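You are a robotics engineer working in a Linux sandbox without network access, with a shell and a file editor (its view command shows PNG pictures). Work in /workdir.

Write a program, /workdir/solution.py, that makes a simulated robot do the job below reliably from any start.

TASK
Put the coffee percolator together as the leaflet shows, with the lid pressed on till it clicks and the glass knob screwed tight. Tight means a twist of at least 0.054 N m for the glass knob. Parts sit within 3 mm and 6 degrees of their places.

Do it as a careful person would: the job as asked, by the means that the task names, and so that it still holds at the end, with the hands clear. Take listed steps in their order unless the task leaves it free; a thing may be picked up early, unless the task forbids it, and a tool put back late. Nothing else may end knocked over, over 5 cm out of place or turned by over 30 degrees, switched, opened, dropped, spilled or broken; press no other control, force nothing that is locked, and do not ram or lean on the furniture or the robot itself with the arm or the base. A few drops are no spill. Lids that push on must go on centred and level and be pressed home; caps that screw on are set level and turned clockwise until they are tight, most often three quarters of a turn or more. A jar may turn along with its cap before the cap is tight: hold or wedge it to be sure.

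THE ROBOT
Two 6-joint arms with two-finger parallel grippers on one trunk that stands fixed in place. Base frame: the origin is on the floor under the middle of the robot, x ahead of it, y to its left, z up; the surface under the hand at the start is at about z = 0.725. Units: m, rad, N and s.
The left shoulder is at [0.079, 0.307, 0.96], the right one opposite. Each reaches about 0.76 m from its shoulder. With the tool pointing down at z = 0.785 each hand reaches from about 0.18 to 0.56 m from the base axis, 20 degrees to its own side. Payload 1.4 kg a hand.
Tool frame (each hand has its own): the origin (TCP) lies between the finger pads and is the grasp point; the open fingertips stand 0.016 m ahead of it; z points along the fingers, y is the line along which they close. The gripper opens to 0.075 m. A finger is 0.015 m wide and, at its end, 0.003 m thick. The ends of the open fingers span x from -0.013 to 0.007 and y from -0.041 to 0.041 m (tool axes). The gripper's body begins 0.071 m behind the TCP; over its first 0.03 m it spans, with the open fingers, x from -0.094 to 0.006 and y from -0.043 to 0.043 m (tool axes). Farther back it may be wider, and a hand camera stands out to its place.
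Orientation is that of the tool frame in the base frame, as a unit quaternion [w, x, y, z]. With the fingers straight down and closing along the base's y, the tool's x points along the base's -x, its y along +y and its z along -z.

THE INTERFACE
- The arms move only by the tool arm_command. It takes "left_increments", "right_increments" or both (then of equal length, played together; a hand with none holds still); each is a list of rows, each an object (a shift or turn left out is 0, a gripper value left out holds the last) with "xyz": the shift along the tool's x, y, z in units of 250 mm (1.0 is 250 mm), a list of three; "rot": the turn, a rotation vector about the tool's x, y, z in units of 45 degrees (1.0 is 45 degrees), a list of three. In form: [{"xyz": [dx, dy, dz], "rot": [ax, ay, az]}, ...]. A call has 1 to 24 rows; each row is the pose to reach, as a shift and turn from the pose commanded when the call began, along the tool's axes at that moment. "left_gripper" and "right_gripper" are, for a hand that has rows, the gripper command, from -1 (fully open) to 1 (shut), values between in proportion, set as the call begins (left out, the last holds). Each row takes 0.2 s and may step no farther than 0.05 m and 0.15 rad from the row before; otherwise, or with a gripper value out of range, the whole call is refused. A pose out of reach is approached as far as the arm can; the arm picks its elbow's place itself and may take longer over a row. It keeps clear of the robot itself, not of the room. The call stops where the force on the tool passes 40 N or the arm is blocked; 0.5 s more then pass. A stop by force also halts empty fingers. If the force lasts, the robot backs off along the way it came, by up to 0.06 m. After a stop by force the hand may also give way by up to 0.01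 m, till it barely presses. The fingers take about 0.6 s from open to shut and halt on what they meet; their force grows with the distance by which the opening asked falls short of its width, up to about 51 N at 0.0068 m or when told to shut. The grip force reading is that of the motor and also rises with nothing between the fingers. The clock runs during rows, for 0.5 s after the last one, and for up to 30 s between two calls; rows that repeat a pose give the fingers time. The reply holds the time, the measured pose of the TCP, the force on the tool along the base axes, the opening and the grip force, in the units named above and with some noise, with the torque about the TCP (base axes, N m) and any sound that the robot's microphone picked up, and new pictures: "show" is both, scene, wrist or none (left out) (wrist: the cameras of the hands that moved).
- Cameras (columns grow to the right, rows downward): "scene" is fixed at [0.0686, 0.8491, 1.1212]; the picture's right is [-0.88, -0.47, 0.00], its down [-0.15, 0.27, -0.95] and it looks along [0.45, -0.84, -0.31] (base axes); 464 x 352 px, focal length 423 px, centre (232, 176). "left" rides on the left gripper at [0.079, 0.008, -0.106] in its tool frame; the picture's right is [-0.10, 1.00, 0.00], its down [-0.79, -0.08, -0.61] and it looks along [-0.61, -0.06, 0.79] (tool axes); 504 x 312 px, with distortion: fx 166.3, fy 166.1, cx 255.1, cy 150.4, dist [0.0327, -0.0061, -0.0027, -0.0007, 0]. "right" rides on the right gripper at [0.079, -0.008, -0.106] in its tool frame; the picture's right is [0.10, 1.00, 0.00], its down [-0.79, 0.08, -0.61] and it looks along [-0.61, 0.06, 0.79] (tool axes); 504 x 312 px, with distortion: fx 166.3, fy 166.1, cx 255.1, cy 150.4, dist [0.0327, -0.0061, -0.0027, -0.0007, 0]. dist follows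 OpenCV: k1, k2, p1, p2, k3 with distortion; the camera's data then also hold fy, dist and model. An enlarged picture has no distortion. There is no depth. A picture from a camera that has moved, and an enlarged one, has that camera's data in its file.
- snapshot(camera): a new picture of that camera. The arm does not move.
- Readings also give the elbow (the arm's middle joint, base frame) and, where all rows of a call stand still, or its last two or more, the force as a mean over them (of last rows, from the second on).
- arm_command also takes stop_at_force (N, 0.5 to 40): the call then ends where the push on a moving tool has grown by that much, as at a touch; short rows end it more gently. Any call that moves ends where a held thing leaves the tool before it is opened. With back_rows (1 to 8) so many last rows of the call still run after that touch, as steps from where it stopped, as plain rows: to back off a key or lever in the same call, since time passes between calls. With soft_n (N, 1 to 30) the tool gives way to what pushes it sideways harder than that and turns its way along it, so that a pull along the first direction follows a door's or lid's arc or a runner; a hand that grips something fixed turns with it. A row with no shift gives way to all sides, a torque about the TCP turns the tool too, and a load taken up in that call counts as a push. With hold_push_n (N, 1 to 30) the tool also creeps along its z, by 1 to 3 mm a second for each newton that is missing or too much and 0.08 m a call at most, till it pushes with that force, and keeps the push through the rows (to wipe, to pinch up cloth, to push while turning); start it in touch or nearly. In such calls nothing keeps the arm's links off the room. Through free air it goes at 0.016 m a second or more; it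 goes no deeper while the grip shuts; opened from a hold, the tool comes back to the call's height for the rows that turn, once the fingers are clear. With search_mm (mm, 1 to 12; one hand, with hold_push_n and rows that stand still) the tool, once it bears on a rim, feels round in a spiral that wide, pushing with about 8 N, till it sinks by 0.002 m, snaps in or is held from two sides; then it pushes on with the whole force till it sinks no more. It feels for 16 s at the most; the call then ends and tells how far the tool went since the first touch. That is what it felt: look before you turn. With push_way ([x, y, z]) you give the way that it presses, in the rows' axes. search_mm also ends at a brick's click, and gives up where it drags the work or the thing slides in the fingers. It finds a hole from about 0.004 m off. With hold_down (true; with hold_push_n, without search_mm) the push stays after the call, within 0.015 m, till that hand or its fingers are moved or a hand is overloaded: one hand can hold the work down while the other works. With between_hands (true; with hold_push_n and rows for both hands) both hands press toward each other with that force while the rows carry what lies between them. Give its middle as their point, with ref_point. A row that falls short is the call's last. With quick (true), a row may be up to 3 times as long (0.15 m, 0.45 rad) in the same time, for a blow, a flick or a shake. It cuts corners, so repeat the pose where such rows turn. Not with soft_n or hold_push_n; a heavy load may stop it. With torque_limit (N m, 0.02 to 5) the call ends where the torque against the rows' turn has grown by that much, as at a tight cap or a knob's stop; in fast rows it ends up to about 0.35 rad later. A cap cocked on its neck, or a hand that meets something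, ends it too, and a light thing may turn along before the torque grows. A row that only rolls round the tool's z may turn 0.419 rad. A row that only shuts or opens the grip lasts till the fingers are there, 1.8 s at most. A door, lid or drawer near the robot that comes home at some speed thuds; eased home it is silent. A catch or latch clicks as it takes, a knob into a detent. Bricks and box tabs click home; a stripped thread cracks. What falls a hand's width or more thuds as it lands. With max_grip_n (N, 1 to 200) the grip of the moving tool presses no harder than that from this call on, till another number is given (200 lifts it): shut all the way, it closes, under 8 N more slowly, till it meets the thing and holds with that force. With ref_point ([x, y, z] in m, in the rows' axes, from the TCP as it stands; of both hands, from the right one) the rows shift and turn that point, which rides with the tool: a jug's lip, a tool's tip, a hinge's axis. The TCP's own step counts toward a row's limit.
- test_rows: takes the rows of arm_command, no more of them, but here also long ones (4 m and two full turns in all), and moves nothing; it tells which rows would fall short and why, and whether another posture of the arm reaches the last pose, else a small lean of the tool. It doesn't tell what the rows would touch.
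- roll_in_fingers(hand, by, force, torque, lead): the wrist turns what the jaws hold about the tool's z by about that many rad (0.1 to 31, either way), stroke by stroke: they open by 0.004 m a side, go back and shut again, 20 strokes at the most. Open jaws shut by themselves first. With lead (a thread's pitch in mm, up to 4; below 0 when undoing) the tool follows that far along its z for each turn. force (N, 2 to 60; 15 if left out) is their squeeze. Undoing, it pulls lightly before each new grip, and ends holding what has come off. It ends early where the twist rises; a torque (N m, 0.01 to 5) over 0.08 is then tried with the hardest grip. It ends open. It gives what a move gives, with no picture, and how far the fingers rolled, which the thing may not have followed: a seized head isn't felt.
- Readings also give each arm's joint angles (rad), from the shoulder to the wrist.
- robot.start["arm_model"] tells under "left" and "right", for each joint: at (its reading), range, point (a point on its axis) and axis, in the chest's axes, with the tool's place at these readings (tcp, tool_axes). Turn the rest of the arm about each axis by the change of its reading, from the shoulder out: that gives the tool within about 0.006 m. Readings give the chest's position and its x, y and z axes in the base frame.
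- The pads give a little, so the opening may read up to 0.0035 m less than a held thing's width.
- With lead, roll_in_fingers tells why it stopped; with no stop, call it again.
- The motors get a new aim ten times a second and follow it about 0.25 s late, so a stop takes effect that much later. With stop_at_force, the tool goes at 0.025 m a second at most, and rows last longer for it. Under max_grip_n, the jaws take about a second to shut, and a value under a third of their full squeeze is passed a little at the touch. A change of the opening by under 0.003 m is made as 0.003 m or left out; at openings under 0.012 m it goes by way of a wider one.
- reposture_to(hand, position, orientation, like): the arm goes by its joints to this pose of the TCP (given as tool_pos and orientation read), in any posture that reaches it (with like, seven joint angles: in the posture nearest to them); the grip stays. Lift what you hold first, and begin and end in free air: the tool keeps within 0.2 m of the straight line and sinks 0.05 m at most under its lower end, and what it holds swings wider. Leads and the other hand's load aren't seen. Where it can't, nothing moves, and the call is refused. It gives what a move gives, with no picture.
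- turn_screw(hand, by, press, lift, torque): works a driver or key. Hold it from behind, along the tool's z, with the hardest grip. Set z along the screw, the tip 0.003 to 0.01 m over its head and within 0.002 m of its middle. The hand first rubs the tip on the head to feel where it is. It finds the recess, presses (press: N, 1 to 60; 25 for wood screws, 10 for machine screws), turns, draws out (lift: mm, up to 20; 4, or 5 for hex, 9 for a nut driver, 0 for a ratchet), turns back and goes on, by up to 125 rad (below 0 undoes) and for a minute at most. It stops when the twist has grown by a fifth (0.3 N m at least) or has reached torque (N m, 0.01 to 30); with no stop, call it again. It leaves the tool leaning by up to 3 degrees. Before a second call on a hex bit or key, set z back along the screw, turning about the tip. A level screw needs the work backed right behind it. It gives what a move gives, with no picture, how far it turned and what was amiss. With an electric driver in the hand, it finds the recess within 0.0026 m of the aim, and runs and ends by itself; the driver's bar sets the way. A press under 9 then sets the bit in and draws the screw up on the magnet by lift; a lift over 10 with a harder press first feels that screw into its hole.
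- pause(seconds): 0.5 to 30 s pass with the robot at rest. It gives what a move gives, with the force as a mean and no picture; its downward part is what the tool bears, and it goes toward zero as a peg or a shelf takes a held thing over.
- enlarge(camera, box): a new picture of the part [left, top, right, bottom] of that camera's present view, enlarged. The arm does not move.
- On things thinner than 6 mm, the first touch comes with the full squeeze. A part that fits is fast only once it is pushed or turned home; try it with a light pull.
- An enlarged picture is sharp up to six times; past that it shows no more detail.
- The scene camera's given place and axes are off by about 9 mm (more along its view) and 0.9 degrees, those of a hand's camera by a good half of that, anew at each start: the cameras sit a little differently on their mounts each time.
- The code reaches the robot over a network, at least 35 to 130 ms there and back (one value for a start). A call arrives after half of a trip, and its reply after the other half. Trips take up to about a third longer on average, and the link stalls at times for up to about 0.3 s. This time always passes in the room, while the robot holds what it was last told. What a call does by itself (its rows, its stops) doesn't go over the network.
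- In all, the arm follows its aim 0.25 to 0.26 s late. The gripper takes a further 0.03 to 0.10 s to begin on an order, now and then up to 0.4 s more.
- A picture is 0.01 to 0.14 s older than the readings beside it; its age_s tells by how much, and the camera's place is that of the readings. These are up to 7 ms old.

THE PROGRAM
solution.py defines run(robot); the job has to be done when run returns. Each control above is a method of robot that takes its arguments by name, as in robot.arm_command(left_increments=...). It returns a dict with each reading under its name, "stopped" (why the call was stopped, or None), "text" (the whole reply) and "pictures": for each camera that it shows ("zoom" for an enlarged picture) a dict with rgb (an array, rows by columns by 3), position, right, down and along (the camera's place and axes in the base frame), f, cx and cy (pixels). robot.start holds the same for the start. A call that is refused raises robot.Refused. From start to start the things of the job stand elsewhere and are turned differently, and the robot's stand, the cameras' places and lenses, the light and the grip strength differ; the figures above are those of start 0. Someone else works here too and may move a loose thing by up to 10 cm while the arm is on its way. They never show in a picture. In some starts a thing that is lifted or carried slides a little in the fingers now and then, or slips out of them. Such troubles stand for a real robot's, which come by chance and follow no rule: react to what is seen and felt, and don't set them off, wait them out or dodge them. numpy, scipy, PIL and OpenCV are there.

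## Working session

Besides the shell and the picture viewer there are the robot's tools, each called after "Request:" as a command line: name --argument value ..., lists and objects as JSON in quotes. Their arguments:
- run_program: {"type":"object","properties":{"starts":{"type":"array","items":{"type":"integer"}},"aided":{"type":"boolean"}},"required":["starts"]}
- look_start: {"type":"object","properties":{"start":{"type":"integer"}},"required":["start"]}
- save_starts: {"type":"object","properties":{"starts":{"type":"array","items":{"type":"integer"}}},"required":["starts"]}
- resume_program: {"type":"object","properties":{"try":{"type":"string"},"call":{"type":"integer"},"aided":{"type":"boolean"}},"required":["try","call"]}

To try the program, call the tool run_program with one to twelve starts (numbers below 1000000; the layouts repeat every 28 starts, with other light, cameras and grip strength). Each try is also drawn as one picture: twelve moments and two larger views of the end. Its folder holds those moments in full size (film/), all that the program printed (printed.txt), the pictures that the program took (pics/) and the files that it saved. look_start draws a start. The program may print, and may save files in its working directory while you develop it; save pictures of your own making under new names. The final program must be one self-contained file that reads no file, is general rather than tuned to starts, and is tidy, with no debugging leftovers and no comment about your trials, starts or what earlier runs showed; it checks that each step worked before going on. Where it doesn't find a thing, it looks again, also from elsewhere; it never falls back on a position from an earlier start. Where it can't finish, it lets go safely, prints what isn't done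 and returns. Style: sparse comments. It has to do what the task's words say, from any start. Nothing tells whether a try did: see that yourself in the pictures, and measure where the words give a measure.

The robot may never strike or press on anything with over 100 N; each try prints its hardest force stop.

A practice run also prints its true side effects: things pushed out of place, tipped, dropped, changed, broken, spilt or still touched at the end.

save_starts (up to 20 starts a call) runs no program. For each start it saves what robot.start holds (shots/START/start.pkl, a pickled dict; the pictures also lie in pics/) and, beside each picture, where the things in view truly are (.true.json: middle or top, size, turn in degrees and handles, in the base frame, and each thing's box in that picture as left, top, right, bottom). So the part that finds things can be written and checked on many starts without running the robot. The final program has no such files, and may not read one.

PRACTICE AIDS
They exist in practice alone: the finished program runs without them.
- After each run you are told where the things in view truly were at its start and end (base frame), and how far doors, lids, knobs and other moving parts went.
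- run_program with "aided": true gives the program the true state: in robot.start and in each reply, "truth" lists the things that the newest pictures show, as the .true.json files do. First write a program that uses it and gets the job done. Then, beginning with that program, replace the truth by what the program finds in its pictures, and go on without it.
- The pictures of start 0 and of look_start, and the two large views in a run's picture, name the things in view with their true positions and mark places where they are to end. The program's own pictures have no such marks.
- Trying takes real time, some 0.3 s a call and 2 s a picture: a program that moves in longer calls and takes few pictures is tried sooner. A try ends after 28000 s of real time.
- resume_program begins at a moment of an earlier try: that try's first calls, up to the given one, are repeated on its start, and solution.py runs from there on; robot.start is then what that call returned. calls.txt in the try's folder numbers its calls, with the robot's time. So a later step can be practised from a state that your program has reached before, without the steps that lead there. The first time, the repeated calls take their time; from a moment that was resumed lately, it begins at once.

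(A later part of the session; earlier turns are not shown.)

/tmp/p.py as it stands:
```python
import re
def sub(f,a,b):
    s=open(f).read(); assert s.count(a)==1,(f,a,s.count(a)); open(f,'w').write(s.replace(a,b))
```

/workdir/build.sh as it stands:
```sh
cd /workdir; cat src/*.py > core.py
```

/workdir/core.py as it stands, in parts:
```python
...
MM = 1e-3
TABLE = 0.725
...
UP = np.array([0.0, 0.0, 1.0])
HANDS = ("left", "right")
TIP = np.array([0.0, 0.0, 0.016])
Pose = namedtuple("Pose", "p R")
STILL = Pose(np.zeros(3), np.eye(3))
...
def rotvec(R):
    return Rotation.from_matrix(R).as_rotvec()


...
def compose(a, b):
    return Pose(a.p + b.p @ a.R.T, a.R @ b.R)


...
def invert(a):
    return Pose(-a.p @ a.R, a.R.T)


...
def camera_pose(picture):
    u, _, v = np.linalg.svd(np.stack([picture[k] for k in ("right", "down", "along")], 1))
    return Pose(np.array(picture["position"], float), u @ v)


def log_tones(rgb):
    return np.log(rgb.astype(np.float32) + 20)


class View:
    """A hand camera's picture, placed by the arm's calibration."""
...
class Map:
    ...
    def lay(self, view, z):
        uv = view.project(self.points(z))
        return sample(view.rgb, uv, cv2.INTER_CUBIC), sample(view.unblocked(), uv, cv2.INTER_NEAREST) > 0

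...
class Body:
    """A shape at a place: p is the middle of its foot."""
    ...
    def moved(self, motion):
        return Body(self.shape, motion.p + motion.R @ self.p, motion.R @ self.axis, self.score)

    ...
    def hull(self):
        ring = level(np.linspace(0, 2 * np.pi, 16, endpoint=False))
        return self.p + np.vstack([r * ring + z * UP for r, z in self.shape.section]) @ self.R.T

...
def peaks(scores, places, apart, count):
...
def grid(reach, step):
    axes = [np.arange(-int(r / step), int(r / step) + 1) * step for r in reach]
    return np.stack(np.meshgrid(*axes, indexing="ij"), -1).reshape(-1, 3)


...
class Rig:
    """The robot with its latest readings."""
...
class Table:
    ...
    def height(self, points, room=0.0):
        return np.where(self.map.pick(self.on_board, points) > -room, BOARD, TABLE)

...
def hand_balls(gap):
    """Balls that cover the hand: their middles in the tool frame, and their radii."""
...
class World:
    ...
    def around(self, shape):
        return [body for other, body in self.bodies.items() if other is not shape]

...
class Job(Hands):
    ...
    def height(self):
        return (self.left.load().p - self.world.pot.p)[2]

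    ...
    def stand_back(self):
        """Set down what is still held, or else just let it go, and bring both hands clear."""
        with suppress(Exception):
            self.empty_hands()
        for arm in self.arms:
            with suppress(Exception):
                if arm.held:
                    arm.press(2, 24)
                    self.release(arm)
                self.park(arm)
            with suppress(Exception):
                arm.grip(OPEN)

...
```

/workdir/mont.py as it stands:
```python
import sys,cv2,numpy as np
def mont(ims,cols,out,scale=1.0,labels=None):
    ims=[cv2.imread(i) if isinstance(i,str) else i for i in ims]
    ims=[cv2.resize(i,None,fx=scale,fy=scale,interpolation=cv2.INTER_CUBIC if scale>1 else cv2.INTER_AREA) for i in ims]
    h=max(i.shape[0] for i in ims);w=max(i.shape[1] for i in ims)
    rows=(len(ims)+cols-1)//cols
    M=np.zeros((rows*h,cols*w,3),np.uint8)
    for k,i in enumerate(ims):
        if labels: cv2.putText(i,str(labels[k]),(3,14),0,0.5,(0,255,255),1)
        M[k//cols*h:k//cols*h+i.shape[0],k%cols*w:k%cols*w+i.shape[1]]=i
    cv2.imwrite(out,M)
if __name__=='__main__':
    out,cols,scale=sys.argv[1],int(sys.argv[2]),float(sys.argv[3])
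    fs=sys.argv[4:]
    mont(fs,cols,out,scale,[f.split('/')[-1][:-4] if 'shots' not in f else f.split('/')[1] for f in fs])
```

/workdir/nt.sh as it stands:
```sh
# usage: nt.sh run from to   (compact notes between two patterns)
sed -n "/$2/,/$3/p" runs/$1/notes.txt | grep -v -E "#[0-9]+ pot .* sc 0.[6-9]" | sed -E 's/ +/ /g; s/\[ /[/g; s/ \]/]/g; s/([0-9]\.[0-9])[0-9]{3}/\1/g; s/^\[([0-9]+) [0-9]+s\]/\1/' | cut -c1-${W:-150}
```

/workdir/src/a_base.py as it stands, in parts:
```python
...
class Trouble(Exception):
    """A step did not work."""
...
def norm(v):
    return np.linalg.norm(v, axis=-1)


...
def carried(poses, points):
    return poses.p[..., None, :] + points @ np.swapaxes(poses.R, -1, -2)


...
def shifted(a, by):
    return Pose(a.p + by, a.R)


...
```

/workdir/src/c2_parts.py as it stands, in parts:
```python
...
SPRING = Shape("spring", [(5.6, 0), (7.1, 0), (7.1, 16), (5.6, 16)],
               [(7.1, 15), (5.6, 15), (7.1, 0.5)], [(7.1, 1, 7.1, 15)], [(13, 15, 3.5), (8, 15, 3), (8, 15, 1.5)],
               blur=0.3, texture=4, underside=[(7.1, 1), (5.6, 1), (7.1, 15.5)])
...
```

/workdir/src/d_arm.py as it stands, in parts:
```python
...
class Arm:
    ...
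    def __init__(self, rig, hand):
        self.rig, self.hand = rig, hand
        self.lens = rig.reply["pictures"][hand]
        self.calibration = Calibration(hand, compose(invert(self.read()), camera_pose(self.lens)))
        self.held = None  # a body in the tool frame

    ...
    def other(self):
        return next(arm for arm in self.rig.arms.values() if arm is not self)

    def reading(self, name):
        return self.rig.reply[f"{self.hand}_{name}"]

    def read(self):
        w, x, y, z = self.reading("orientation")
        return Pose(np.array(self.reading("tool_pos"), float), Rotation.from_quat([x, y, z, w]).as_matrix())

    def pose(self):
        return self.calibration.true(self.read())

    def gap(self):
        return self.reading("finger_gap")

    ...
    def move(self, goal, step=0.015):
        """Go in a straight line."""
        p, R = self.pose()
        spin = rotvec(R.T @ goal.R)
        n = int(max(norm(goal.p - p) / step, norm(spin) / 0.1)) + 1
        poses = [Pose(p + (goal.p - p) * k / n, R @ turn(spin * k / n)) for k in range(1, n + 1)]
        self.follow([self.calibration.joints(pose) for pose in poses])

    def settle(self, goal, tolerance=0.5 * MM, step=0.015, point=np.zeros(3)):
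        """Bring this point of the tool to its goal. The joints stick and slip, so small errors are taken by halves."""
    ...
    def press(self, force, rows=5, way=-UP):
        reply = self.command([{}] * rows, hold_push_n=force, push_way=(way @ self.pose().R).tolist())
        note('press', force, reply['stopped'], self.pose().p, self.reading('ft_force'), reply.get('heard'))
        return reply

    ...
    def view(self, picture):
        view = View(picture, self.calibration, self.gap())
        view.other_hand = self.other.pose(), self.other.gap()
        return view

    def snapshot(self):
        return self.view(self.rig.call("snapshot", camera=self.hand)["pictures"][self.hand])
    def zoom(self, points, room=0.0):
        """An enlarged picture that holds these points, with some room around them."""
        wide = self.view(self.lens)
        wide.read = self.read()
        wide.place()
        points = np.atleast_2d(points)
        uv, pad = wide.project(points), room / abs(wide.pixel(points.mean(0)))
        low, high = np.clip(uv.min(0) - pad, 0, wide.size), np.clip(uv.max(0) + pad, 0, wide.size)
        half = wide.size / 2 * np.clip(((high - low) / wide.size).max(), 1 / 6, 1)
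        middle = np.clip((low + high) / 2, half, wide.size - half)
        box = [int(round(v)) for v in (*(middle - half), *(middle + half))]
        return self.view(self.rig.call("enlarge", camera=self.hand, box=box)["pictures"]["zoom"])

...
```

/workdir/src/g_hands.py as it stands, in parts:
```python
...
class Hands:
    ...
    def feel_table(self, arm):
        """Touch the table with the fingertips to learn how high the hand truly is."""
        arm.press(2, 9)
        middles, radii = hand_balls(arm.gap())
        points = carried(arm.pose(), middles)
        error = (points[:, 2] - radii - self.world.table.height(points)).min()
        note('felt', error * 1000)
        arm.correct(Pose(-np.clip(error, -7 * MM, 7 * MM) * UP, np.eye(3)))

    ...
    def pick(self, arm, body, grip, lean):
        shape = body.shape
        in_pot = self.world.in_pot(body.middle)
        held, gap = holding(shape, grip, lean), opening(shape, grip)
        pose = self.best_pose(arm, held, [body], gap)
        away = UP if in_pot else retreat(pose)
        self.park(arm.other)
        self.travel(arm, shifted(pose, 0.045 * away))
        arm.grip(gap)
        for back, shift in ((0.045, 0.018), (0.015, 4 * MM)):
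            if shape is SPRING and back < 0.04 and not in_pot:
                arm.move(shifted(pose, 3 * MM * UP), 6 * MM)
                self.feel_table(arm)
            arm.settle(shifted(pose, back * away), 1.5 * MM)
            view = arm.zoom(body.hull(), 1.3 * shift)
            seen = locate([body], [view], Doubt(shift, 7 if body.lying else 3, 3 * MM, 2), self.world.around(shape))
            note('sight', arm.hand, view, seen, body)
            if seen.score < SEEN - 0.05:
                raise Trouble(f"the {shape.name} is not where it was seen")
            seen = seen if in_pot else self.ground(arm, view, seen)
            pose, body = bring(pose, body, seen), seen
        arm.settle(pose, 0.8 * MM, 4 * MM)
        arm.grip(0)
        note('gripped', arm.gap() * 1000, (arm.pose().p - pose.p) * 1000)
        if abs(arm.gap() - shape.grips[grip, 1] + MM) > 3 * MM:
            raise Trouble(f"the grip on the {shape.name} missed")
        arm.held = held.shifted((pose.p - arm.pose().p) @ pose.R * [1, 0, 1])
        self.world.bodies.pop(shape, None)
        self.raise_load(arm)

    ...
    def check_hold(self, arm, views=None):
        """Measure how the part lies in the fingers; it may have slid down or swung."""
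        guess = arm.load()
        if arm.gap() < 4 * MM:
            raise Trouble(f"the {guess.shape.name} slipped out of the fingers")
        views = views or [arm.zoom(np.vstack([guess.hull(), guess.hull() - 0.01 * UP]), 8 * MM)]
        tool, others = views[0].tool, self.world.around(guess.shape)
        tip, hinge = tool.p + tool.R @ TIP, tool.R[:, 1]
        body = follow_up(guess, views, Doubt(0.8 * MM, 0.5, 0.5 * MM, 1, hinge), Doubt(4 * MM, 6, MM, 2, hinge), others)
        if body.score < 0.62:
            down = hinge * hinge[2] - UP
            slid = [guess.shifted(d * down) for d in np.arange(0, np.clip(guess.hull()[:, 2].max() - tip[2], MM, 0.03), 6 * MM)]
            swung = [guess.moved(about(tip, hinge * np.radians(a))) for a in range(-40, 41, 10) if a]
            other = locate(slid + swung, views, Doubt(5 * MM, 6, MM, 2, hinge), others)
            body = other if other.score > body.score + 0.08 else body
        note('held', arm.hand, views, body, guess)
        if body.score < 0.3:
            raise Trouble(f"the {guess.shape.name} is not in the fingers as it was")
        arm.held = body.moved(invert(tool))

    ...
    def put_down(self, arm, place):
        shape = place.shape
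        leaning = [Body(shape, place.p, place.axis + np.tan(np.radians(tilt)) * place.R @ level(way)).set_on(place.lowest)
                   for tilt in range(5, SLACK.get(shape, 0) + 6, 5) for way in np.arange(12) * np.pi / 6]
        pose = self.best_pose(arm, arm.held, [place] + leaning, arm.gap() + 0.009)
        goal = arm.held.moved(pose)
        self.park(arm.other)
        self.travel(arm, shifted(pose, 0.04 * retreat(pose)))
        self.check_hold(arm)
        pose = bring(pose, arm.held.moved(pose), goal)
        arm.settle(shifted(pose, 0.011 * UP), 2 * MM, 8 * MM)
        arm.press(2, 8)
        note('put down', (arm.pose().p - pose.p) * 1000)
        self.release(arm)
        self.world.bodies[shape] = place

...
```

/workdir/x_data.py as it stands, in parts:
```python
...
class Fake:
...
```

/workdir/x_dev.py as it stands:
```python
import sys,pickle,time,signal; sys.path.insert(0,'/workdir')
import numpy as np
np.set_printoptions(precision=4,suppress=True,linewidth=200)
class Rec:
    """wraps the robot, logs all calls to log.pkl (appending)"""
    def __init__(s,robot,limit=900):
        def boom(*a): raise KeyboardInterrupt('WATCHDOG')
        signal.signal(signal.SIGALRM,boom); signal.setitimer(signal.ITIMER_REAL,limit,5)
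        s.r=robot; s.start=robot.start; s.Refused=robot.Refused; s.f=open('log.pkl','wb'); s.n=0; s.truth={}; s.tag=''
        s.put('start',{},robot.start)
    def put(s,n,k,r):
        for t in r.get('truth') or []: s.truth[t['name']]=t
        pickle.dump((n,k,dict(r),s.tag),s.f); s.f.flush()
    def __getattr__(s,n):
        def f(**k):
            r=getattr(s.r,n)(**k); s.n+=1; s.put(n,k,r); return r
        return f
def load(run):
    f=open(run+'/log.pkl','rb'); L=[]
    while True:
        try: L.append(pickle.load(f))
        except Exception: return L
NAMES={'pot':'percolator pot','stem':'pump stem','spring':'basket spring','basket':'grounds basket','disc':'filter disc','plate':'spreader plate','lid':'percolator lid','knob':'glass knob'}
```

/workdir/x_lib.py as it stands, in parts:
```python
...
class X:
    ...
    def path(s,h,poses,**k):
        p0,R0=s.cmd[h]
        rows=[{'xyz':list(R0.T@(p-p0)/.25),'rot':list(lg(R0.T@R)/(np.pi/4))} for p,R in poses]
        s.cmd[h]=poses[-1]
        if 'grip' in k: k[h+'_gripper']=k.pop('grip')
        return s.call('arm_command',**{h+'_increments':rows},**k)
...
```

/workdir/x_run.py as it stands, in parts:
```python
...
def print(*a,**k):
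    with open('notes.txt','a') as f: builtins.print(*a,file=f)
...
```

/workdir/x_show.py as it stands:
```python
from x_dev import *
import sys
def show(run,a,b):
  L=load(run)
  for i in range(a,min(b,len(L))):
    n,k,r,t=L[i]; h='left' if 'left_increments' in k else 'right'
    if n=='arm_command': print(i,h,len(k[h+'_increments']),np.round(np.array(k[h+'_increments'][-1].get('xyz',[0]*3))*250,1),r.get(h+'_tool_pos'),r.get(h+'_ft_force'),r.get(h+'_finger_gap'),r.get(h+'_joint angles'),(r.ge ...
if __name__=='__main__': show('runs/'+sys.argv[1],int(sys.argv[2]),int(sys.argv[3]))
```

View /tmp/m.png

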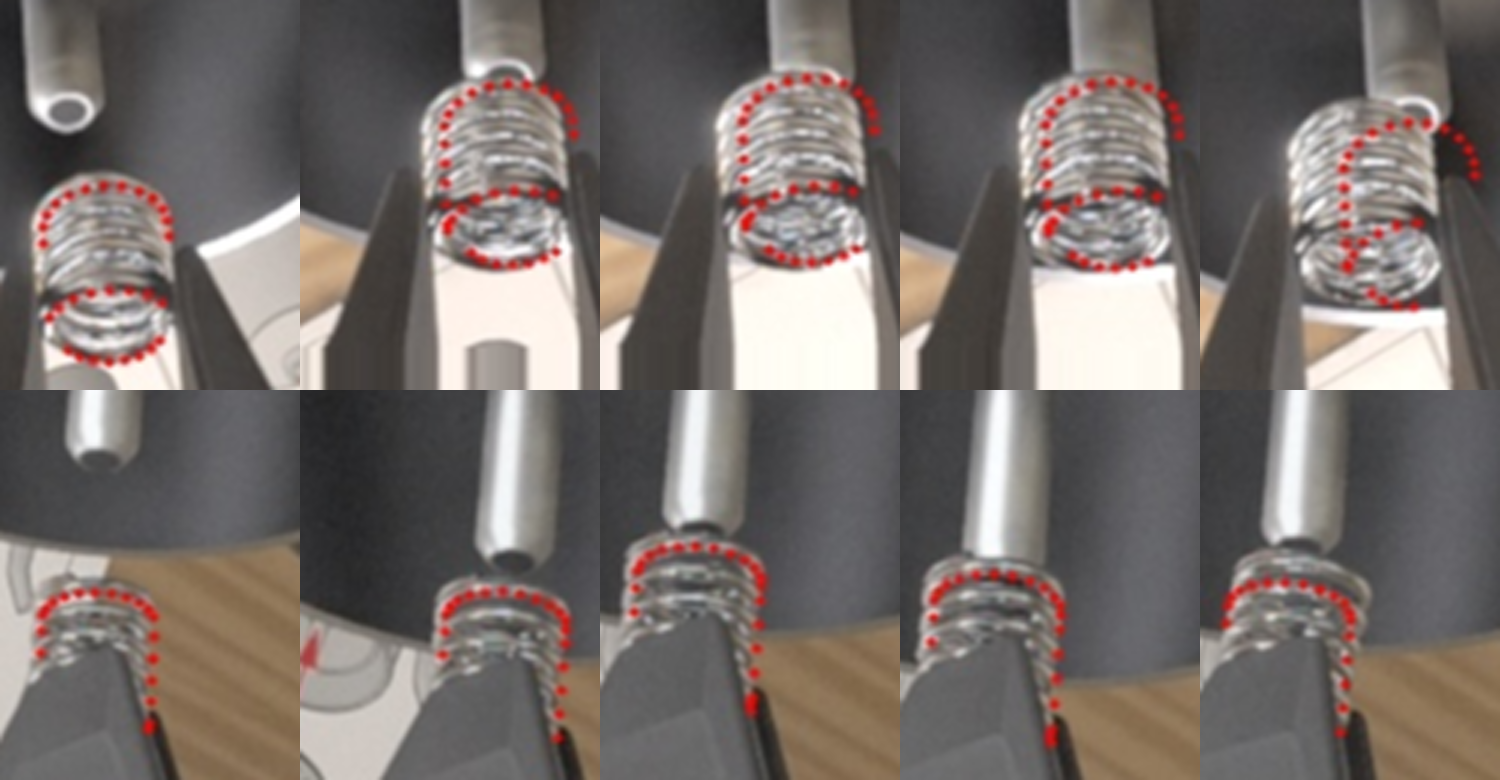

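```bash
cd /workdir && cat > /tmp/pr.py <<'EOF'
import sys,glob; sys.path.insert(0,'/workdir')
from x_dev import *
from core import *
def rd(r,h):
    w,x,y,z=r[h+'_orientation']; return Pose(np.array(r[h+'_tool_pos']),Rotation.from_quat([x,y,z,w]).as_matrix())
for run in ['runs/022_start9']:
    L=load(run); st=L[0][2]
    mount={h:compose(invert(rd(st,h)),camera_pose(st['pictures'][h])) for h in HANDS}
    last=st
    for i,(n,k,r,t) in enumerate(L):
        if n=='enlarge' and 120<i<180:
            h=k['camera']; p=compose(camera_pose(r['pictures']['zoom']),invert(mount[h])); a=rd(last,h); d=compose(invert(a),p)
            print(i,h,(d.p*1000).round(1),np.degrees(rotvec(d.R)).round(2),'left_tool_pos' in r,k['box'],r['pictures']['zoom'].get('age_s'))
        if 'left_tool_pos' in r: last=r
print(L[136][2]['text'],L[136][2].keys(),{k:v for k,v in L[136][2]['pictures']['zoom'].items() if k!='rgb'})
EOF
python3 /tmp/pr.py; grep -n "^\[1[23][0-9] " runs/022_start9/notes.txt | cut -c1-150
```

```text
125 left [ 0.4 -1.  -0.6] [0.2  0.08 0.04] False [218, 102, 302, 154] 0.042
127 left [ 0.7 -0.2 -0.6] [0.14 0.1  0.05] False [133, 0, 381, 153] 0.022
130 right [-0.5 -0.1  0.5] [-0.18 -0.14  0.1 ] False [176, 0, 328, 94] 0.049
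131 left [ 0.7 -0.2 -0.5] [ 0.13  0.1  -0.05] False [158, 29, 351, 149] 0.041
132 right [-0.5 -0.1  0.5] [-0.17 -0.14  0.1 ] False [200, 23, 313, 93] 0.03
136 left [ 0.2 -1.4 -0.4] [0.04 0.1  0.14] False [168, 37, 354, 152] 0.02
137 right [-0.5 -0.1  0.4] [-0.17 -0.13  0.1 ] False [203, 23, 309, 88] 0.042
141 left [ 0.4 -0.6 -0.1] [ 0.09  0.1  -0.  ] False [171, 38, 354, 152] 0.029
142 right [-0.5 -0.1  0.5] [-0.17 -0.13  0.1 ] False [205, 23, 308, 87] 0.048
146 left [ 0.7 -0.4 -0.1] [ 0.11  0.07 -0.03] False [172, 40, 353, 152] 0.043
147 right [-0.5 -0.1  0.4] [-0.16 -0.13  0.1 ] False [206, 23, 307, 85] 0.032
149 left [ 0.4 -0.2 -0.2] [ 0.04  0.14 -0.01] False [221, 102, 305, 154] 0.034
151 left [ 0.3 -0.6 -0.9] [0.15 0.09 0.  ] False [220, 102, 304, 154] 0.043
152 left [ 0.3 -0.6 -0.9] [0.15 0.08 0.01] False [136, 0, 386, 155] 0.029
153 right [-0.5 -0.1  0.4] [-0.16 -0.13  0.1 ] False [188, 0, 333, 90] 0.038
154 left [ 0.2 -0.7 -0.9] [0.15 0.07 0.01] False [164, 30, 359, 151] 0.03
155 right [-0.5 -0.1  0.4] [-0.16 -0.13  0.1 ] False [201, 23, 312, 92] 0.019
158 left [ 0.5 -0.4 -0.3] [0.17 0.04 0.06] False [174, 41, 353, 151] 0.037
159 right [-0.4 -0.1  0.5] [-0.16 -0.13  0.1 ] False [204, 23, 309, 88] 0.029
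163 left [ 0.3 -0.7 -0. ] [ 0.15  0.14 -0.03] False [175, 42, 353, 152] 0.032
164 right [-0.4 -0.   0.4] [-0.15 -0.13  0.1 ] False [204, 23, 308, 87] 0.037
169 left [ 0.5 -0.4 -0.5] [ 0.08  0.04 -0.  ] False [175, 42, 356, 154] 0.046
170 right [-0.4 -0.1  0.3] [-0.15 -0.13  0.1 ] False [205, 24, 309, 88] 0.022
173 left [ 0.6 -0.8 -0.4] [0.08 0.13 0.02] False [176, 44, 356, 155] 0.049
174 right [-0.5 -0.2  0.4] [-0.15 -0.13  0.1 ] False [205, 23, 308, 88] 0.045
177 left [ 0.3 -0.4 -0.5] [0.14 0.07 0.12] False [178, 45, 356, 155] 0.032
178 right [-0.5 -0.2  0.4] [-0.14 -0.13  0.1 ] False [205, 24, 308, 88] 0.021
2.73 times; it has an f, cx and cy of its own dict_keys(['stopped', 'text', '2.73 times; it has an f, cx and cy of its own', 'truth', 'pictures']) {'position': array([0.428 , 0.1829, 0.9823]), 'right': array([0.6216, 0.7816, 0.0519]), 'down': array([ 0.4347, -0.3992,  0.8073]), 'along': array([ 0.6517, -0.4792, -0.5879]), 'f': 454.7, 'cx': 235.9, 'cy': 306.3, 'age_s': 0.02}
39:[120 244s] #24 sight left spring sc 0.87 d [0.4 0.1 0.2] da 0.4 tilt 0.4
40:[123 247s] gripped 14.6 [-0.6218 -0.2778  0.5159]
41:[125 250s] #25 held left spring sc 0.86 d [ 0.  -0.6 -1.6] da 2.1 tilt 2.1
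42:[127 256s] #26 pot left pot sc 0.69 d [ 0.2 -2.2 -1.8] da 0.1 tilt 0.1
43:[130 263s] #27 pot right pot sc 0.75 d [-12.    3.3  -8.6] da 1.5 tilt 1.5
44:[131 265s] #28 pot left pot sc 0.74 d [-0.1  0.2  0.2] da 0.0 tilt 0.0
45:[132 267s] #29 pot right pot sc 0.82 d [ 0.1 -0.5  0.2] da 0.0 tilt 0.0
46:[132 268s] #30 held left spring sc 0.75 d [-0.9 -0.1  1.6] da 2.9 tilt 3.1
47:[132 268s] #31 stem  stem sc 0.65 d [ 0.  -0.1 -0.1] da 0.1 tilt 0.3
48:[136 274s] #32 pot left pot sc 0.74 d [ 0.1 -0.7 -0.3] da 0.0 tilt 0.0
49:[137 276s] #33 pot right pot sc 0.84 d [-0.2  0.6  0.1] da 0.0 tilt 0.0
50:[137 276s] #34 held left spring sc 0.63 d [ 0.2 -0.1 -1. ] da 0.0 tilt 0.2
51:[137 277s] #35 stem  stem sc 0.64 d [0. 0. 0.] da 0.1 tilt 0.4
52:[137 277s] aim [1.4138 1.1454] -0.4154 0.1898
```

```bash
cd /workdir && cat > /tmp/pr.py <<'EOF'
import sys,glob; sys.path.insert(0,'/workdir')
from x_dev import *
from core import *
def rd(r,h):
    w,x,y,z=r[h+'_orientation']; return Pose(np.array(r[h+'_tool_pos']),Rotation.from_quat([x,y,z,w]).as_matrix())
for run in sorted(glob.glob('runs/022_*')):
    L=load(run); st=L[0][2]
    for h in HANDS:
        m0=compose(invert(camera_pose(st['pictures'][h])),rd(st,h))
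        ms=[]
        for i,(n,k,r,t) in enumerate(L):
            if n in('enlarge','snapshot') and k['camera']==h:
                j=max(j for j in range(i) if 'left_tool_pos' in L[j][2]); kk=L[j][1]
                still = h+'_increments' not in kk or all(not x for x in kk[h+'_increments'])
                if still and 'hold_push_n' not in kk:
                    m=compose(invert(camera_pose(list(r['pictures'].values())[0])),rd(L[j][2],h)); ms.append(np.r_[m.p*1000,np.degrees(rotvec(m.R))])
        ms=np.array(ms)
        print(run[5:],h,len(ms),np.r_[m0.p*1000,np.degrees(rotvec(m0.R))].round(2),np.median(ms,0).round(2),ms.std(0).round(2),ms[:2,:3].round(2).ravel())
EOF
python3 /tmp/pr.py
```

```text
022_start2 left 30 [ -1.38  -1.72 133.07  28.48  31.38 -91.72] [ -0.85  -1.65 133.3   28.38  31.39 -91.77] [0.33 0.35 0.47 0.05 0.06 0.04] [ -0.88  -1.85 132.62  -1.    -1.75 132.77]
022_start2 right 53 [ -0.61  -2.38 132.99  30.48  27.73 -81.19] [ -0.11  -2.02 132.38  30.54  27.73 -81.13] [0.17 0.16 0.22 0.06 0.04 0.02] [ -0.75  -1.95 133.05  -0.33  -2.64 133.18]
022_start5 left 21 [ -0.55  -1.22 133.67  28.5   31.4  -91.74] [ -0.23  -1.47 133.78  28.51  31.42 -91.83] [0.4  0.15 0.23 0.06 0.06 0.04] [ -0.64  -1.59 133.26  -0.51  -1.42 133.4 ]
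022_start5 right 49 [ -0.6   -1.59 133.22  30.66  27.67 -81.14] [ -0.54  -2.27 132.85  30.58  27.78 -81.07] [0.17 0.15 0.24 0.06 0.06 0.05] [ -0.61  -1.69 133.37  -0.6   -1.77 133.13]
022_start8 left 23 [ -0.75  -1.55 133.22  28.36  31.44 -91.72] [ -0.04  -1.63 133.57  28.56  31.42 -91.73] [0.4  0.13 0.23 0.07 0.05 0.06] [ -0.83  -1.89 133.09  -0.86  -1.46 133.52]
022_start8 right 13 [ -0.54  -2.08 133.26  30.47  27.84 -81.04] [ -0.44  -2.06 132.63  30.53  27.74 -81.01] [0.16 0.18 0.25 0.05 0.06 0.04] [ -0.46  -2.   133.37  -0.23  -2.16 132.97]
022_start9 left 29 [ -0.94  -1.02 133.46  28.51  31.25 -91.76] [ -0.67  -1.09 133.73  28.41  31.26 -91.78] [0.41 0.7  0.77 0.09 0.05 0.05] [ -1.42  -1.24 133.51  -1.27  -0.68 133.36]
022_start9 right 41 [ -0.82  -1.95 133.25  30.43  27.59 -81.07] [ -0.68  -2.07 132.6   30.63  27.63 -81.18] [0.18 0.16 0.24 0.05 0.05 0.03] [ -1.03  -1.6  133.51  -1.07  -1.68 133.18]
```

```bash
cd /workdir && cat > /tmp/pr.py <<'EOF'
import sys,glob; sys.path.insert(0,'/workdir')
from x_dev import *
from core import *
def rd(r,h):
    w,x,y,z=r[h+'_orientation']; return Pose(np.array(r[h+'_tool_pos']),Rotation.from_quat([x,y,z,w]).as_matrix())
for run in ['runs/022_start9','runs/022_start5']:
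    L=load(run); st=L[0][2]; h='left'
    m0=compose(invert(camera_pose(st['pictures'][h])),rd(st,h))
    c=0
    for i,(n,k,r,t) in enumerate(L):
        if n in('enlarge','snapshot') and k['camera']==h and i>50:
            j=max(j for j in range(i) if 'left_tool_pos' in L[j][2])
            j2=min([j for j in range(i,len(L)) if 'left_tool_pos' in L[j][2]] or [0]); kk=L[j2][1]
            still = h+'_increments' not in kk or all(not x for x in kk[h+'_increments'])
            if still and j2 and 'hold_push_n' not in kk and c<12:
                p=compose(camera_pose(list(r['pictures'].values())[0]),m0); c+=1
                print(i,[(compose(invert(rd(L[x][2],h)),p).p*1000).round(1) for x in (j,j2)],len(L[j][1].get('left_increments',[])))
    # consecutive still replies
    D=[]
    for i in range(1,len(L)-1):
        a,b=L[i],L[i+1]
        if a[0]==b[0]=='arm_command' and 'left_increments' not in a[1] and 'left_increments' not in b[1]: D.append(np.array(a[2]['left_tool_pos'])-b[2]['left_tool_pos'])
    print('static noise',np.std(D,0)*1000,len(D))
EOF
python3 /tmp/pr.py
```

```text
56 [array([ 0.2, -0.4, -0.5]), array([ 1.7, -0.9,  0.3])] 19
98 [array([ 0.1,  0. , -0.2]), array([ 0.1,  0.2, -0.3])] 1
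102 [array([ 0.4, -0.4, -0.4]), array([ 0.7, -0.4, -0.3])] 3
104 [array([ 0.4, -0.4, -0.4]), array([ 0.6, -0.4, -0.3])] 3
127 [array([ 0.7, -0.2, -0.6]), array([ 0.6, -0.1, -0.5])] 16
241 [array([ 0.7, -0.6, -0.2]), array([ 0.7, -0.2, -0.1])] 3
243 [array([ 0.9, -0.5,  0.1]), array([ 0.9, -0.2,  0.2])] 3
277 [array([ 0.6, -0.4, -0.4]), array([ 0.7, -0.5, -0.4])] 17
281 [array([ 0.7, -0.2, -0.4]), array([ 0.6, -0.2, -0.5])] 0
289 [array([-0.5,  0.4,  0. ]), array([-0.5,  0.4,  0. ])] 6
321 [array([ 0.4,  0.1, -0.6]), array([ 0.2,  0.1, -0.7])] 15
325 [array([ 0.3,  0.2, -0.6]), array([ 0.3,  0.2, -0.7])] 0
static noise [0.0331 0.0331 0.0599] 16
55 [array([-0.3, -0.3, -0.2]), array([-0.5, -0.1, -0.1])] 15
105 [array([ 0.1, -0.7, -0.1]), array([-0. , -1. ,  0.2])] 1
109 [array([-0. , -0.4, -0.2]), array([ 0.1, -0.4, -0.2])] 3
111 [array([-0.1, -0.4, -0.2]), array([ 0.1, -0.4, -0.2])] 3
134 [array([-0.1, -0.4, -0.3]), array([-0.4, -0.3, -0.4])] 15
187 [array([-0.1, -0.4, -0.1]), array([ 0. , -0.3, -0.1])] 3
189 [array([-0.1, -0.4, -0.2]), array([ 0. , -0.3, -0.1])] 3
207 [array([-0.1, -0.6, -0.3]), array([-0.2, -0.7, -0.4])] 14
236 [array([ 0.1, -0.3, -0.1]), array([ 0.3, -0.2, -0.1])] 3
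238 [array([ 0.1, -0.3, -0.1]), array([ 0.3, -0.2, -0.1])] 3
258 [array([-0.2, -0.4, -0.1]), array([-0.4, -0.3, -0.2])] 19
297 [array([-0. , -0.5, -0.1]), array([ 0.2, -0.3, -0.1])] 3
static noise [0.0345 0.0455 0.048 ] 29
```

```bash
cd /workdir && grep -n TROUBLE runs/022_start2/notes.txt | cut -c1-100; W=130 ./nt.sh 022_start2 "= knob" XXX | head -75
```

```text
49:[147 274s] TROUBLE the grip on the spring missed
59:[198 350s] TROUBLE the grip on the spring missed
275:[553 933s] TROUBLE stopped in row 6 (left hand): the held thing left the tool; the commanded pos
279:[590 1004s] TROUBLE the glass knob is not where it was seen
290:[636 1092s] TROUBLE the grip on the knob missed
294:[673 1149s] TROUBLE the grip on the knob missed
298:[712 1206s] TROUBLE the grip on the knob missed
302:[750 1265s] TROUBLE the grip on the knob missed
306:[789 1328s] TROUBLE the grip on the knob missed
310:[828 1385s] TROUBLE the grip on the knob missed
```

```bash
cd /workdir && sed -n 262,300p runs/022_start2/notes.txt | cut -c1-170; python3 x_show.py 022_start2 544 556; grep -h "held thing" -m1 runs/022_start2/notes.txt
```

```text
[528 886s] #190 held left lid sc 0.57 d [-0.1 -0.2  0. ] da 0.3 tilt 0.3
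[528 886s] entered 134.196 [0.1751 0.2789] 0.1638
[529 889s] press 2 None [0.5494 0.1951 0.8928] [0.9, -0.3, -1.1] None
[530 895s] press 16 None [0.5476 0.1958 0.8872] [-1.0, 0.2, 18.0] snap
[531 903s] press 2 None [0.5488 0.1956 0.8892] [-3.5, 0.8, 3.2] None
   TRUTH lid [ 1. -0.] [128. 161.] tilt 0 yaw 118.0 pot [0.539, 0.193, 0.792] -76.0 0
[533 908s] ===== glass knob
[537 914s] #191 examine right knob sc 0.45 d [14.  17.2  1.6] da 1.1 tilt 1.1 [0.45 0.3  0.34]
[540 918s] #192 examine right knob sc 0.49 d [14.4 17.  -0.4] da 0.6 tilt 0.6 [0.49 0.29 0.35]
[540 918s] plan left 0 20 None
[544 925s] #193 sight left knob sc 0.60 d [-5.  -0.4 -3.3] da 0.9 tilt 0.9
[546 927s] #194 sight left knob sc 0.61 d [ 3.  -0.  -3.7] da 1.1 tilt 1.1
[552 931s] gripped 30.1 [ 0.2131 -0.6156  1.0094]
[553 933s] TROUBLE stopped in row 6 (left hand): the held thing left the tool; the commanded pose is now the measured one
[583 982s] #195 stock pot [0.55  0.201] knob [0.68  0.162]
[587 996s] #196 examine left knob sc 0.29 d [ -7.3 -25.4  -1.5] da 87.9 tilt 87.9 [0.17 0.12 0.29]
[590 1004s] #197 examine left knob sc 0.49 d [-27.3 -37.5  -0.7] da 90.0 tilt 90.0 [0.22 0.22 0.49]
[590 1004s] TROUBLE the glass knob is not where it was seen
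[620 1059s] #198 stock pot [0.55  0.198] knob [0.678 0.154]
[622 1069s] #199 pot left pot sc 0.70 d [ 2.  -3.9 -6.7] da 0.7 tilt 0.7
[626 1077s] #200 pot right pot sc 0.74 d [-18.2  -6.7  -5.2] da 0.7 tilt 0.7
[627 1078s] #201 pot left pot sc 0.68 d [ 0.1 -0.1  0.5] da 0.0 tilt 0.0
[628 1080s] #202 pot right pot sc 0.72 d [-0.1 -0.1  0. ] da 0.0 tilt 0.0
[628 1080s] #203 seated  knob sc 0.45 d [-1.  -0.5  0.4] da 1.5 tilt 1.5
   TRUTH knob [-288. -343.] [-7. 39.] tilt 157 yaw 71.0 pot [0.539, 0.193, 0.792] -76.0 0
[628 1080s] ===== screw
[630 1083s] #204 pot left pot sc 0.68 d [ 2.9 -0.6  1.6] da 0.4 tilt 0.4
[633 1087s] #205 pot left pot sc 0.63 d [-0.6 -0.2 -1.6] da 0.0 tilt 0.0
[636 1092s] TROUBLE the grip on the knob missed
[667 1137s] #206 stock pot [0.549 0.194] knob [0.549 0.194]
[669 1143s] #207 pot left pot sc 0.68 d [ 4.6  1.5 -5.2] da 0.7 tilt 0.7
[672 1147s] #208 pot left pot sc 0.62 d [ 0.3 -0.5 -0.7] da 0.0 tilt 0.0
[673 1149s] TROUBLE the grip on the knob missed
[704 1191s] #209 stock pot [0.55 0.2 ] knob [0.55 0.2 ]
[706 1199s] #210 pot left pot sc 0.67 d [ 5.5 -4.8 -5.4] da 0.7 tilt 0.7
[709 1203s] #211 pot left pot sc 0.62 d [ 0.2 -2.3 -0.3] da 0.0 tilt 0.0
[712 1206s] TROUBLE the grip on the knob missed
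[743 1252s] #212 stock pot [0.55  0.201] knob [0.55  0.201]
[745 1259s] #213 pot left pot sc 0.70 d [ 5.9 -5.8 -5.5] da 0.6 tilt 0.6
545 left 2 [11.7  1.  27.5] [0.3128, -0.1104, 0.7778] [0.8, -0.5, 1.4] 0.0448 [1.019, 0.894, 0.0, 1.346, 0.611, 1.573, 0.0]  
547 left 5 [ 3.7  0.9 16. ] [0.3153, -0.1104, 0.7606] [-1.1, 1.7, 1.1] 0.0448 [1.016, 0.93, 0.0, 1.353, 0.567, 1.573, -0.003]  
548 left 1 [ 0.  -0.6 -0.5] [0.3152, -0.1109, 0.7606] [0.3, -0.4, 0.1] 0.0448 [1.018, 0.929, 0.0, 1.354, 0.562, 1.58, -0.003]  
549 left 1 [ 0.2 -0.4 -0.5] [0.3152, -0.1116, 0.7609] [-0.2, 0.6, -0.6] 0.0448 [1.016, 0.929, 0.0, 1.353, 0.564, 1.571, -0.003]  
550 left 1 [ 0.6 -0.2 -0.5] [0.3145, -0.1094, 0.7594] [1.3, -1.7, -0.5] 0.0448 [1.016, 0.927, 0.0, 1.363, 0.56, 1.571, -0.003]  
551 left 1 [-1.5 -1.  -1.7] [0.3138, -0.111, 0.7613] [-0.8, -0.2, -0.5] 0.0448 [1.019, 0.922, 0.0, 1.365, 0.557, 1.578, -0.003]  
552 left 6 [0 0 0] [0.3144, -0.1114, 0.7624] [0.6, 0.4, -0.2] 0.0301 [1.019, 0.923, 0.0, 1.358, 0.562, 1.574, -0.003]  
553 left 6 [ -6.4   0.3 -39.3] [0.3112, -0.1063, 0.7992] [-0.3, -0.9, -0.3] 0.0 [1.019, 0.838, 0.0, 1.356, 0.653, 1.574, -0.003] stopped in row 6 (left hand): the held thing left the tool; the commanded pose is now the  
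554 left 6 [0 0 0] [0.3112, -0.1062, 0.799] [-0.5, -0.6, -0.8] 0.0099 [1.019, 0.838, 0.0, 1.356, 0.653, 1.574, -0.003]  
555 left 6 [ -6.4   0.3 -39.5] [0.308, -0.1013, 0.8375] [-2.6, 3.9, -1.0] 0.0099 [1.019, 0.763, 0.0, 1.332, 0.754, 1.574, -0.005]  
[553 933s] TROUBLE stopped in row 6 (left hand): the held thing left the tool; the commanded pose is now the measured one
```

```bash
cd /workdir && python3 mont.py /tmp/m.png 3 0.9 runs/022_start2/ov/{195,196,197,191,194}* runs/022_start2/ov/203b*
```

```text
(no output)
```

View /tmp/m.png

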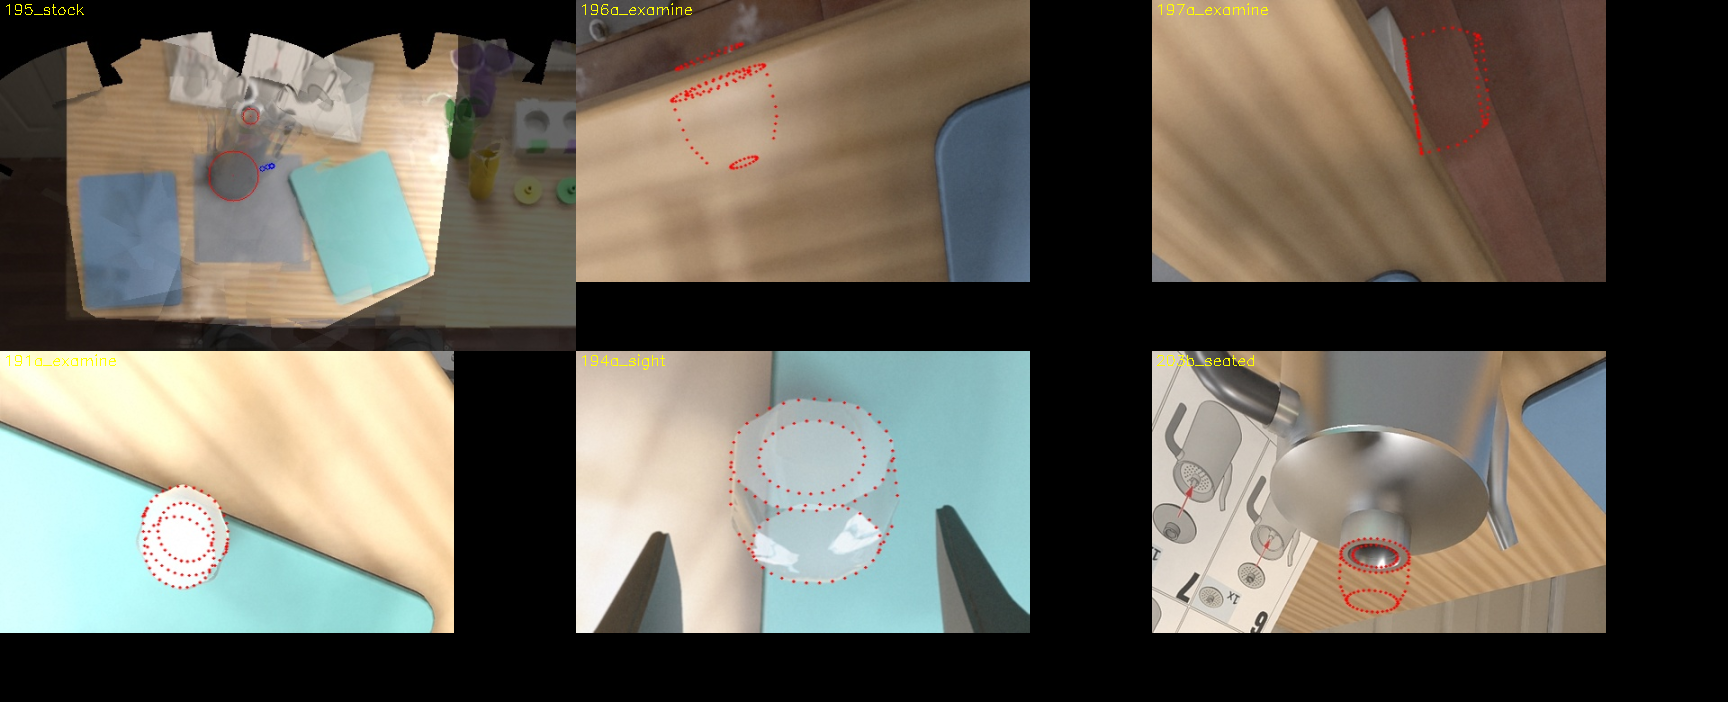

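```bash
cd /workdir && python3 - <<'EOF'
import sys; sys.path.insert(0,'/tmp')
from p import sub
f='src/d_arm.py'
sub(f,"""        self.lens = rig.reply["pictures"][hand]
""","""        self.lens = rig.reply["pictures"][hand]
        self.bias = STILL  # from the readings to the tool's pose as the latest picture gives it
""")
sub(f,"""        return Pose(np.array(self.reading("tool_pos"), float), Rotation.from_quat([x, y, z, w]).as_matrix())
""","""        return compose(Pose(np.array(self.reading("tool_pos"), float), Rotation.from_quat([x, y, z, w]).as_matrix()), self.bias)
""")
sub(f,"""        view.other_hand = self.other.pose(), self.other.gap()
        return view
""","""        view.other_hand = self.other.pose(), self.other.gap()
        self.bias = compose(self.bias, compose(invert(self.read()), view.read))
        return view
""")
sub(f,"wide = self.view(self.lens)","wide = View(self.lens, self.calibration, self.gap())")
f='src/g_hands.py'
sub(f,"""        arm.press(2, 9)
        middles, radii = hand_balls(arm.gap())
        points = carried(arm.pose(), middles)
        error = (points[:, 2] - radii - self.world.table.height(points)).min()
""","""        arm.press(2, 24)
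        middles, radii = hand_balls(arm.gap())
        points = carried(arm.pose(), middles)
        error = min(((points[:, 2] - radii - self.world.table.height(points, room)).min() for room in (-5 * MM, 5 * MM)), key=abs)
""")
sub(f,"arm.move(shifted(pose, 3 * MM * UP), 6 * MM)","arm.move(shifted(pose, (body.lowest + 8 * MM - (pose.p + pose.R @ TIP)[2]) * UP), 6 * MM)")
sub(f,"""        arm.settle(shifted(pose, 0.011 * UP), 2 * MM, 8 * MM)
        arm.press(2, 8)
""","""        arm.settle(shifted(pose, 9 * MM * UP), 2 * MM, 8 * MM)
        arm.press(2, 22)
""")
sub(f,"""        guess = arm.load()
        if arm.gap() < 4 * MM:
            raise Trouble(f"the {guess.shape.name} slipped out of the fingers")
        views = views or [arm.zoom(np.vstack([guess.hull(), guess.hull() - 0.01 * UP]), 8 * MM)]
        tool, others = views[0].tool, self.world.around(guess.shape)
""","""        shape, hull = arm.held.shape, arm.load().hull()
        if arm.gap() < 4 * MM:
            raise Trouble(f"the {shape.name} slipped out of the fingers")
        views = views or [arm.zoom(np.vstack([hull, hull - 0.01 * UP]), 8 * MM)]
        tool, others = views[0].tool, self.world.around(shape)
        guess = Body(shape, arm.held.p * [1, 0, 1], arm.held.axis * [1, 0, 1]).moved(tool)
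""")
sub(f,"""            raise Trouble(f"the {guess.shape.name} is not in the fingers as it was")""","""            raise Trouble(f"the {shape.name} is not in the fingers as it was")""")
sub('src/c2_parts.py',"[(13, 15, 3.5), (8, 15, 3), (8, 15, 1.5)]","[(12.5, 15, 4), (8, 15, 3), (8, 15, 1.5)]")
EOF
./build.sh; cat x_data.py; ls runs/007_* -d; ls runs/022_start2/*.pkl
```

```text
from x_dev import *
from core import *
import glob,os
from mont import mont
RUNS=[f'runs/007_start{s}' for s in (28,1,30,3,4,6,7,8,9,11,12,13)]
class Fake:
    def __init__(s,st): s.start=st
def dataset(run,cal='cal.pkl'):
    L=load(run); rig=Rig(Fake(L[0][2])); out=[]; truth={}
    if cal and os.path.exists(run+'/'+cal):
        for h,v in pickle.load(open(run+'/'+cal,'rb')).items(): rig.arms[h].calibration.values=v
    for n,k,r,tag in L:
        for t in r.get('truth') or []: truth[t['name']]=t
        if 'left_tool_pos' in r: rig.reply=r
        if n in('snapshot','enlarge') and k['camera']!='scene':
            h=k['camera']; v=rig.arms[h].view(r['pictures']['zoom' if n=='enlarge' else h]); v.tag=tag; v.hand=h
            v.truth={s:truth.get(l) for s,l in NAMES.items()}; out.append(v)
    return rig,out
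SH=dict(pot=POT,stem=STEM,spring=SPRING,basket=BASKET,disc=DISC,plate=PLATE,lid=LID,knob=KNOB)
def draw(v,bodies,scale=1.,gain=True,others=()):
    im=v.rgb[...,::-1].copy()
    if gain: im=(255*(im/255.)**.7).astype(np.uint8)
    im=cv2.resize(im,None,fx=scale,fy=scale,interpolation=cv2.INTER_CUBIC)
    for b in bodies:
        for u in (v.project(b.outline(v,others)[0])+.5)*scale-.5: cv2.circle(im,(int(u[0]*16),int(u[1]*16)),16,(0,0,255),-1,cv2.LINE_AA,4)
    return im
def tbody(n,T):
    s=SH[n]; ax=-UP if T['tilt']>170 else UP
    return Body(s,np.array(T['centre'])-ax*s.height/2,ax)
runs/007_start1
runs/007_start11
runs/007_start12
runs/007_start13
runs/007_start28
runs/007_start3
runs/007_start30
runs/007_start4
runs/007_start6
runs/007_start7
runs/007_start8
runs/007_start9
runs/022_start2/ck_basket.pkl
runs/022_start2/ck_disc.pkl
runs/022_start2/ck_knob.pkl
runs/022_start2/ck_lid.pkl
runs/022_start2/ck_plate.pkl
runs/022_start2/ck_screw.pkl
runs/022_start2/ck_spring.pkl
runs/022_start2/ck_stem.pkl
runs/022_start2/log.pkl
```

```bash
cd /workdir && cat > x_n1.py <<'EOF'
from x_run import *
def surveys(run):
    J,_=pickle.load(open(run+'/ck_stem.pkl','rb'))
    L=load(run); rig=Rig(Fake(L[0][2])); vs=[]
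    for h in HANDS: rig.arms[h].calibration.values=J.rig.arms[h].calibration.values
    for i,(n,k,r,tag) in enumerate(L):
        if 'left_tool_pos' in r: rig.reply=r
        if n=='snapshot': vs.append(rig.arms[k['camera']].view(r['pictures'][k['camera']]))
    return J,[vs[k:k+16] for k in range(0,len(vs),16)]
def clutter(grid,views):
    total,count=0,30
    for view in views:
        rgb,seen=grid.lay(view,TABLE+0.012)
        distance=norm(grid.points(TABLE)-view.p)
        weight=seen*(distance<0.55)/distance**4
        d=log_tones(cv2.GaussianBlur(rgb,(0,0),1.2))-log_tones(cv2.medianBlur(rgb,31))
        odd=np.ptp(d,axis=2)+0.3*np.abs(d.mean(2))
        total=total+weight*np.minimum(odd,0.2); count=count+weight
    return cv2.GaussianBlur(total/count,(0,0),2)
if __name__=='__main__':
    rows=[]
    for run,k in (('runs/022_start2',3),('runs/022_start8',1)):
        J,S=surveys(run); g=J.world.table.map
        t=time.time(); a,b=clutter(g,S[0]),clutter(g,S[k]); builtins.print(time.time()-t,len(S))
        n=b-cv2.dilate(a,np.ones((5,5),np.uint8))
        P=g.points(TABLE).reshape(-1,3)
        builtins.print([(P[i,:2].round(3).tolist(),round(float(n.ravel()[i]),3)) for i in peaks(n.ravel(),P,.025,8)])
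        rows.append(np.hstack([np.clip(x*s,0,255)[::-1,::-1] for x,s in ((a,1500),(b,1500),(n,2500))]))
    cv2.imwrite('/tmp/m.png',cv2.resize(np.vstack(rows).astype(np.uint8),None,fx=.8,fy=.8))
EOF
export OMP_NUM_THREADS=1; timeout 200 python3 x_n1.py
```

```text
2.51068377494812 10
[([0.172, 0.312], 0.116), ([0.172, 0.394], 0.115), ([0.246, -0.146], 0.112), ([0.304, 0.304], 0.112), ([0.168, 0.278], 0.092), ([0.678, 0.164], 0.073), ([0.242, 0.26], 0.073), ([0.236, 0.33], 0.072)]
2.3597571849823 6
[([0.356, -0.014], 0.137), ([0.174, 0.394], 0.108), ([0.192, -0.294], 0.101), ([0.208, 0.268], 0.08), ([0.284, -0.26], 0.079), ([0.238, -0.322], 0.078), ([0.248, -0.296], 0.076), ([0.272, 0.266], 0.071)]/workdir/core.py:122: RuntimeWarning: overflow encountered in scalar multiply
  bend = np.arccos(np.clip((r * r + h * h - UPPER ** 2 - FORE ** 2) / (2 * UPPER * FORE), -1, 1))
/workdir/core.py:60: RuntimeWarning: overflow encountered in matmul
  return Pose(a.p + b.p @ a.R.T, a.R @ b.R)
/workdir/core.py:60: RuntimeWarning: invalid value encountered in matmul
  return Pose(a.p + b.p @ a.R.T, a.R @ b.R)
/workdir/core.py:116: RuntimeWarning: invalid value encountered in matmul
  w, z = p - R @ HAND - SHOULDER[hand], R[..., 2]
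/workdir/core.py:68: RuntimeWarning: overflow encountered in matmul
  return Pose(-a.p @ a.R, a.R.T)
```

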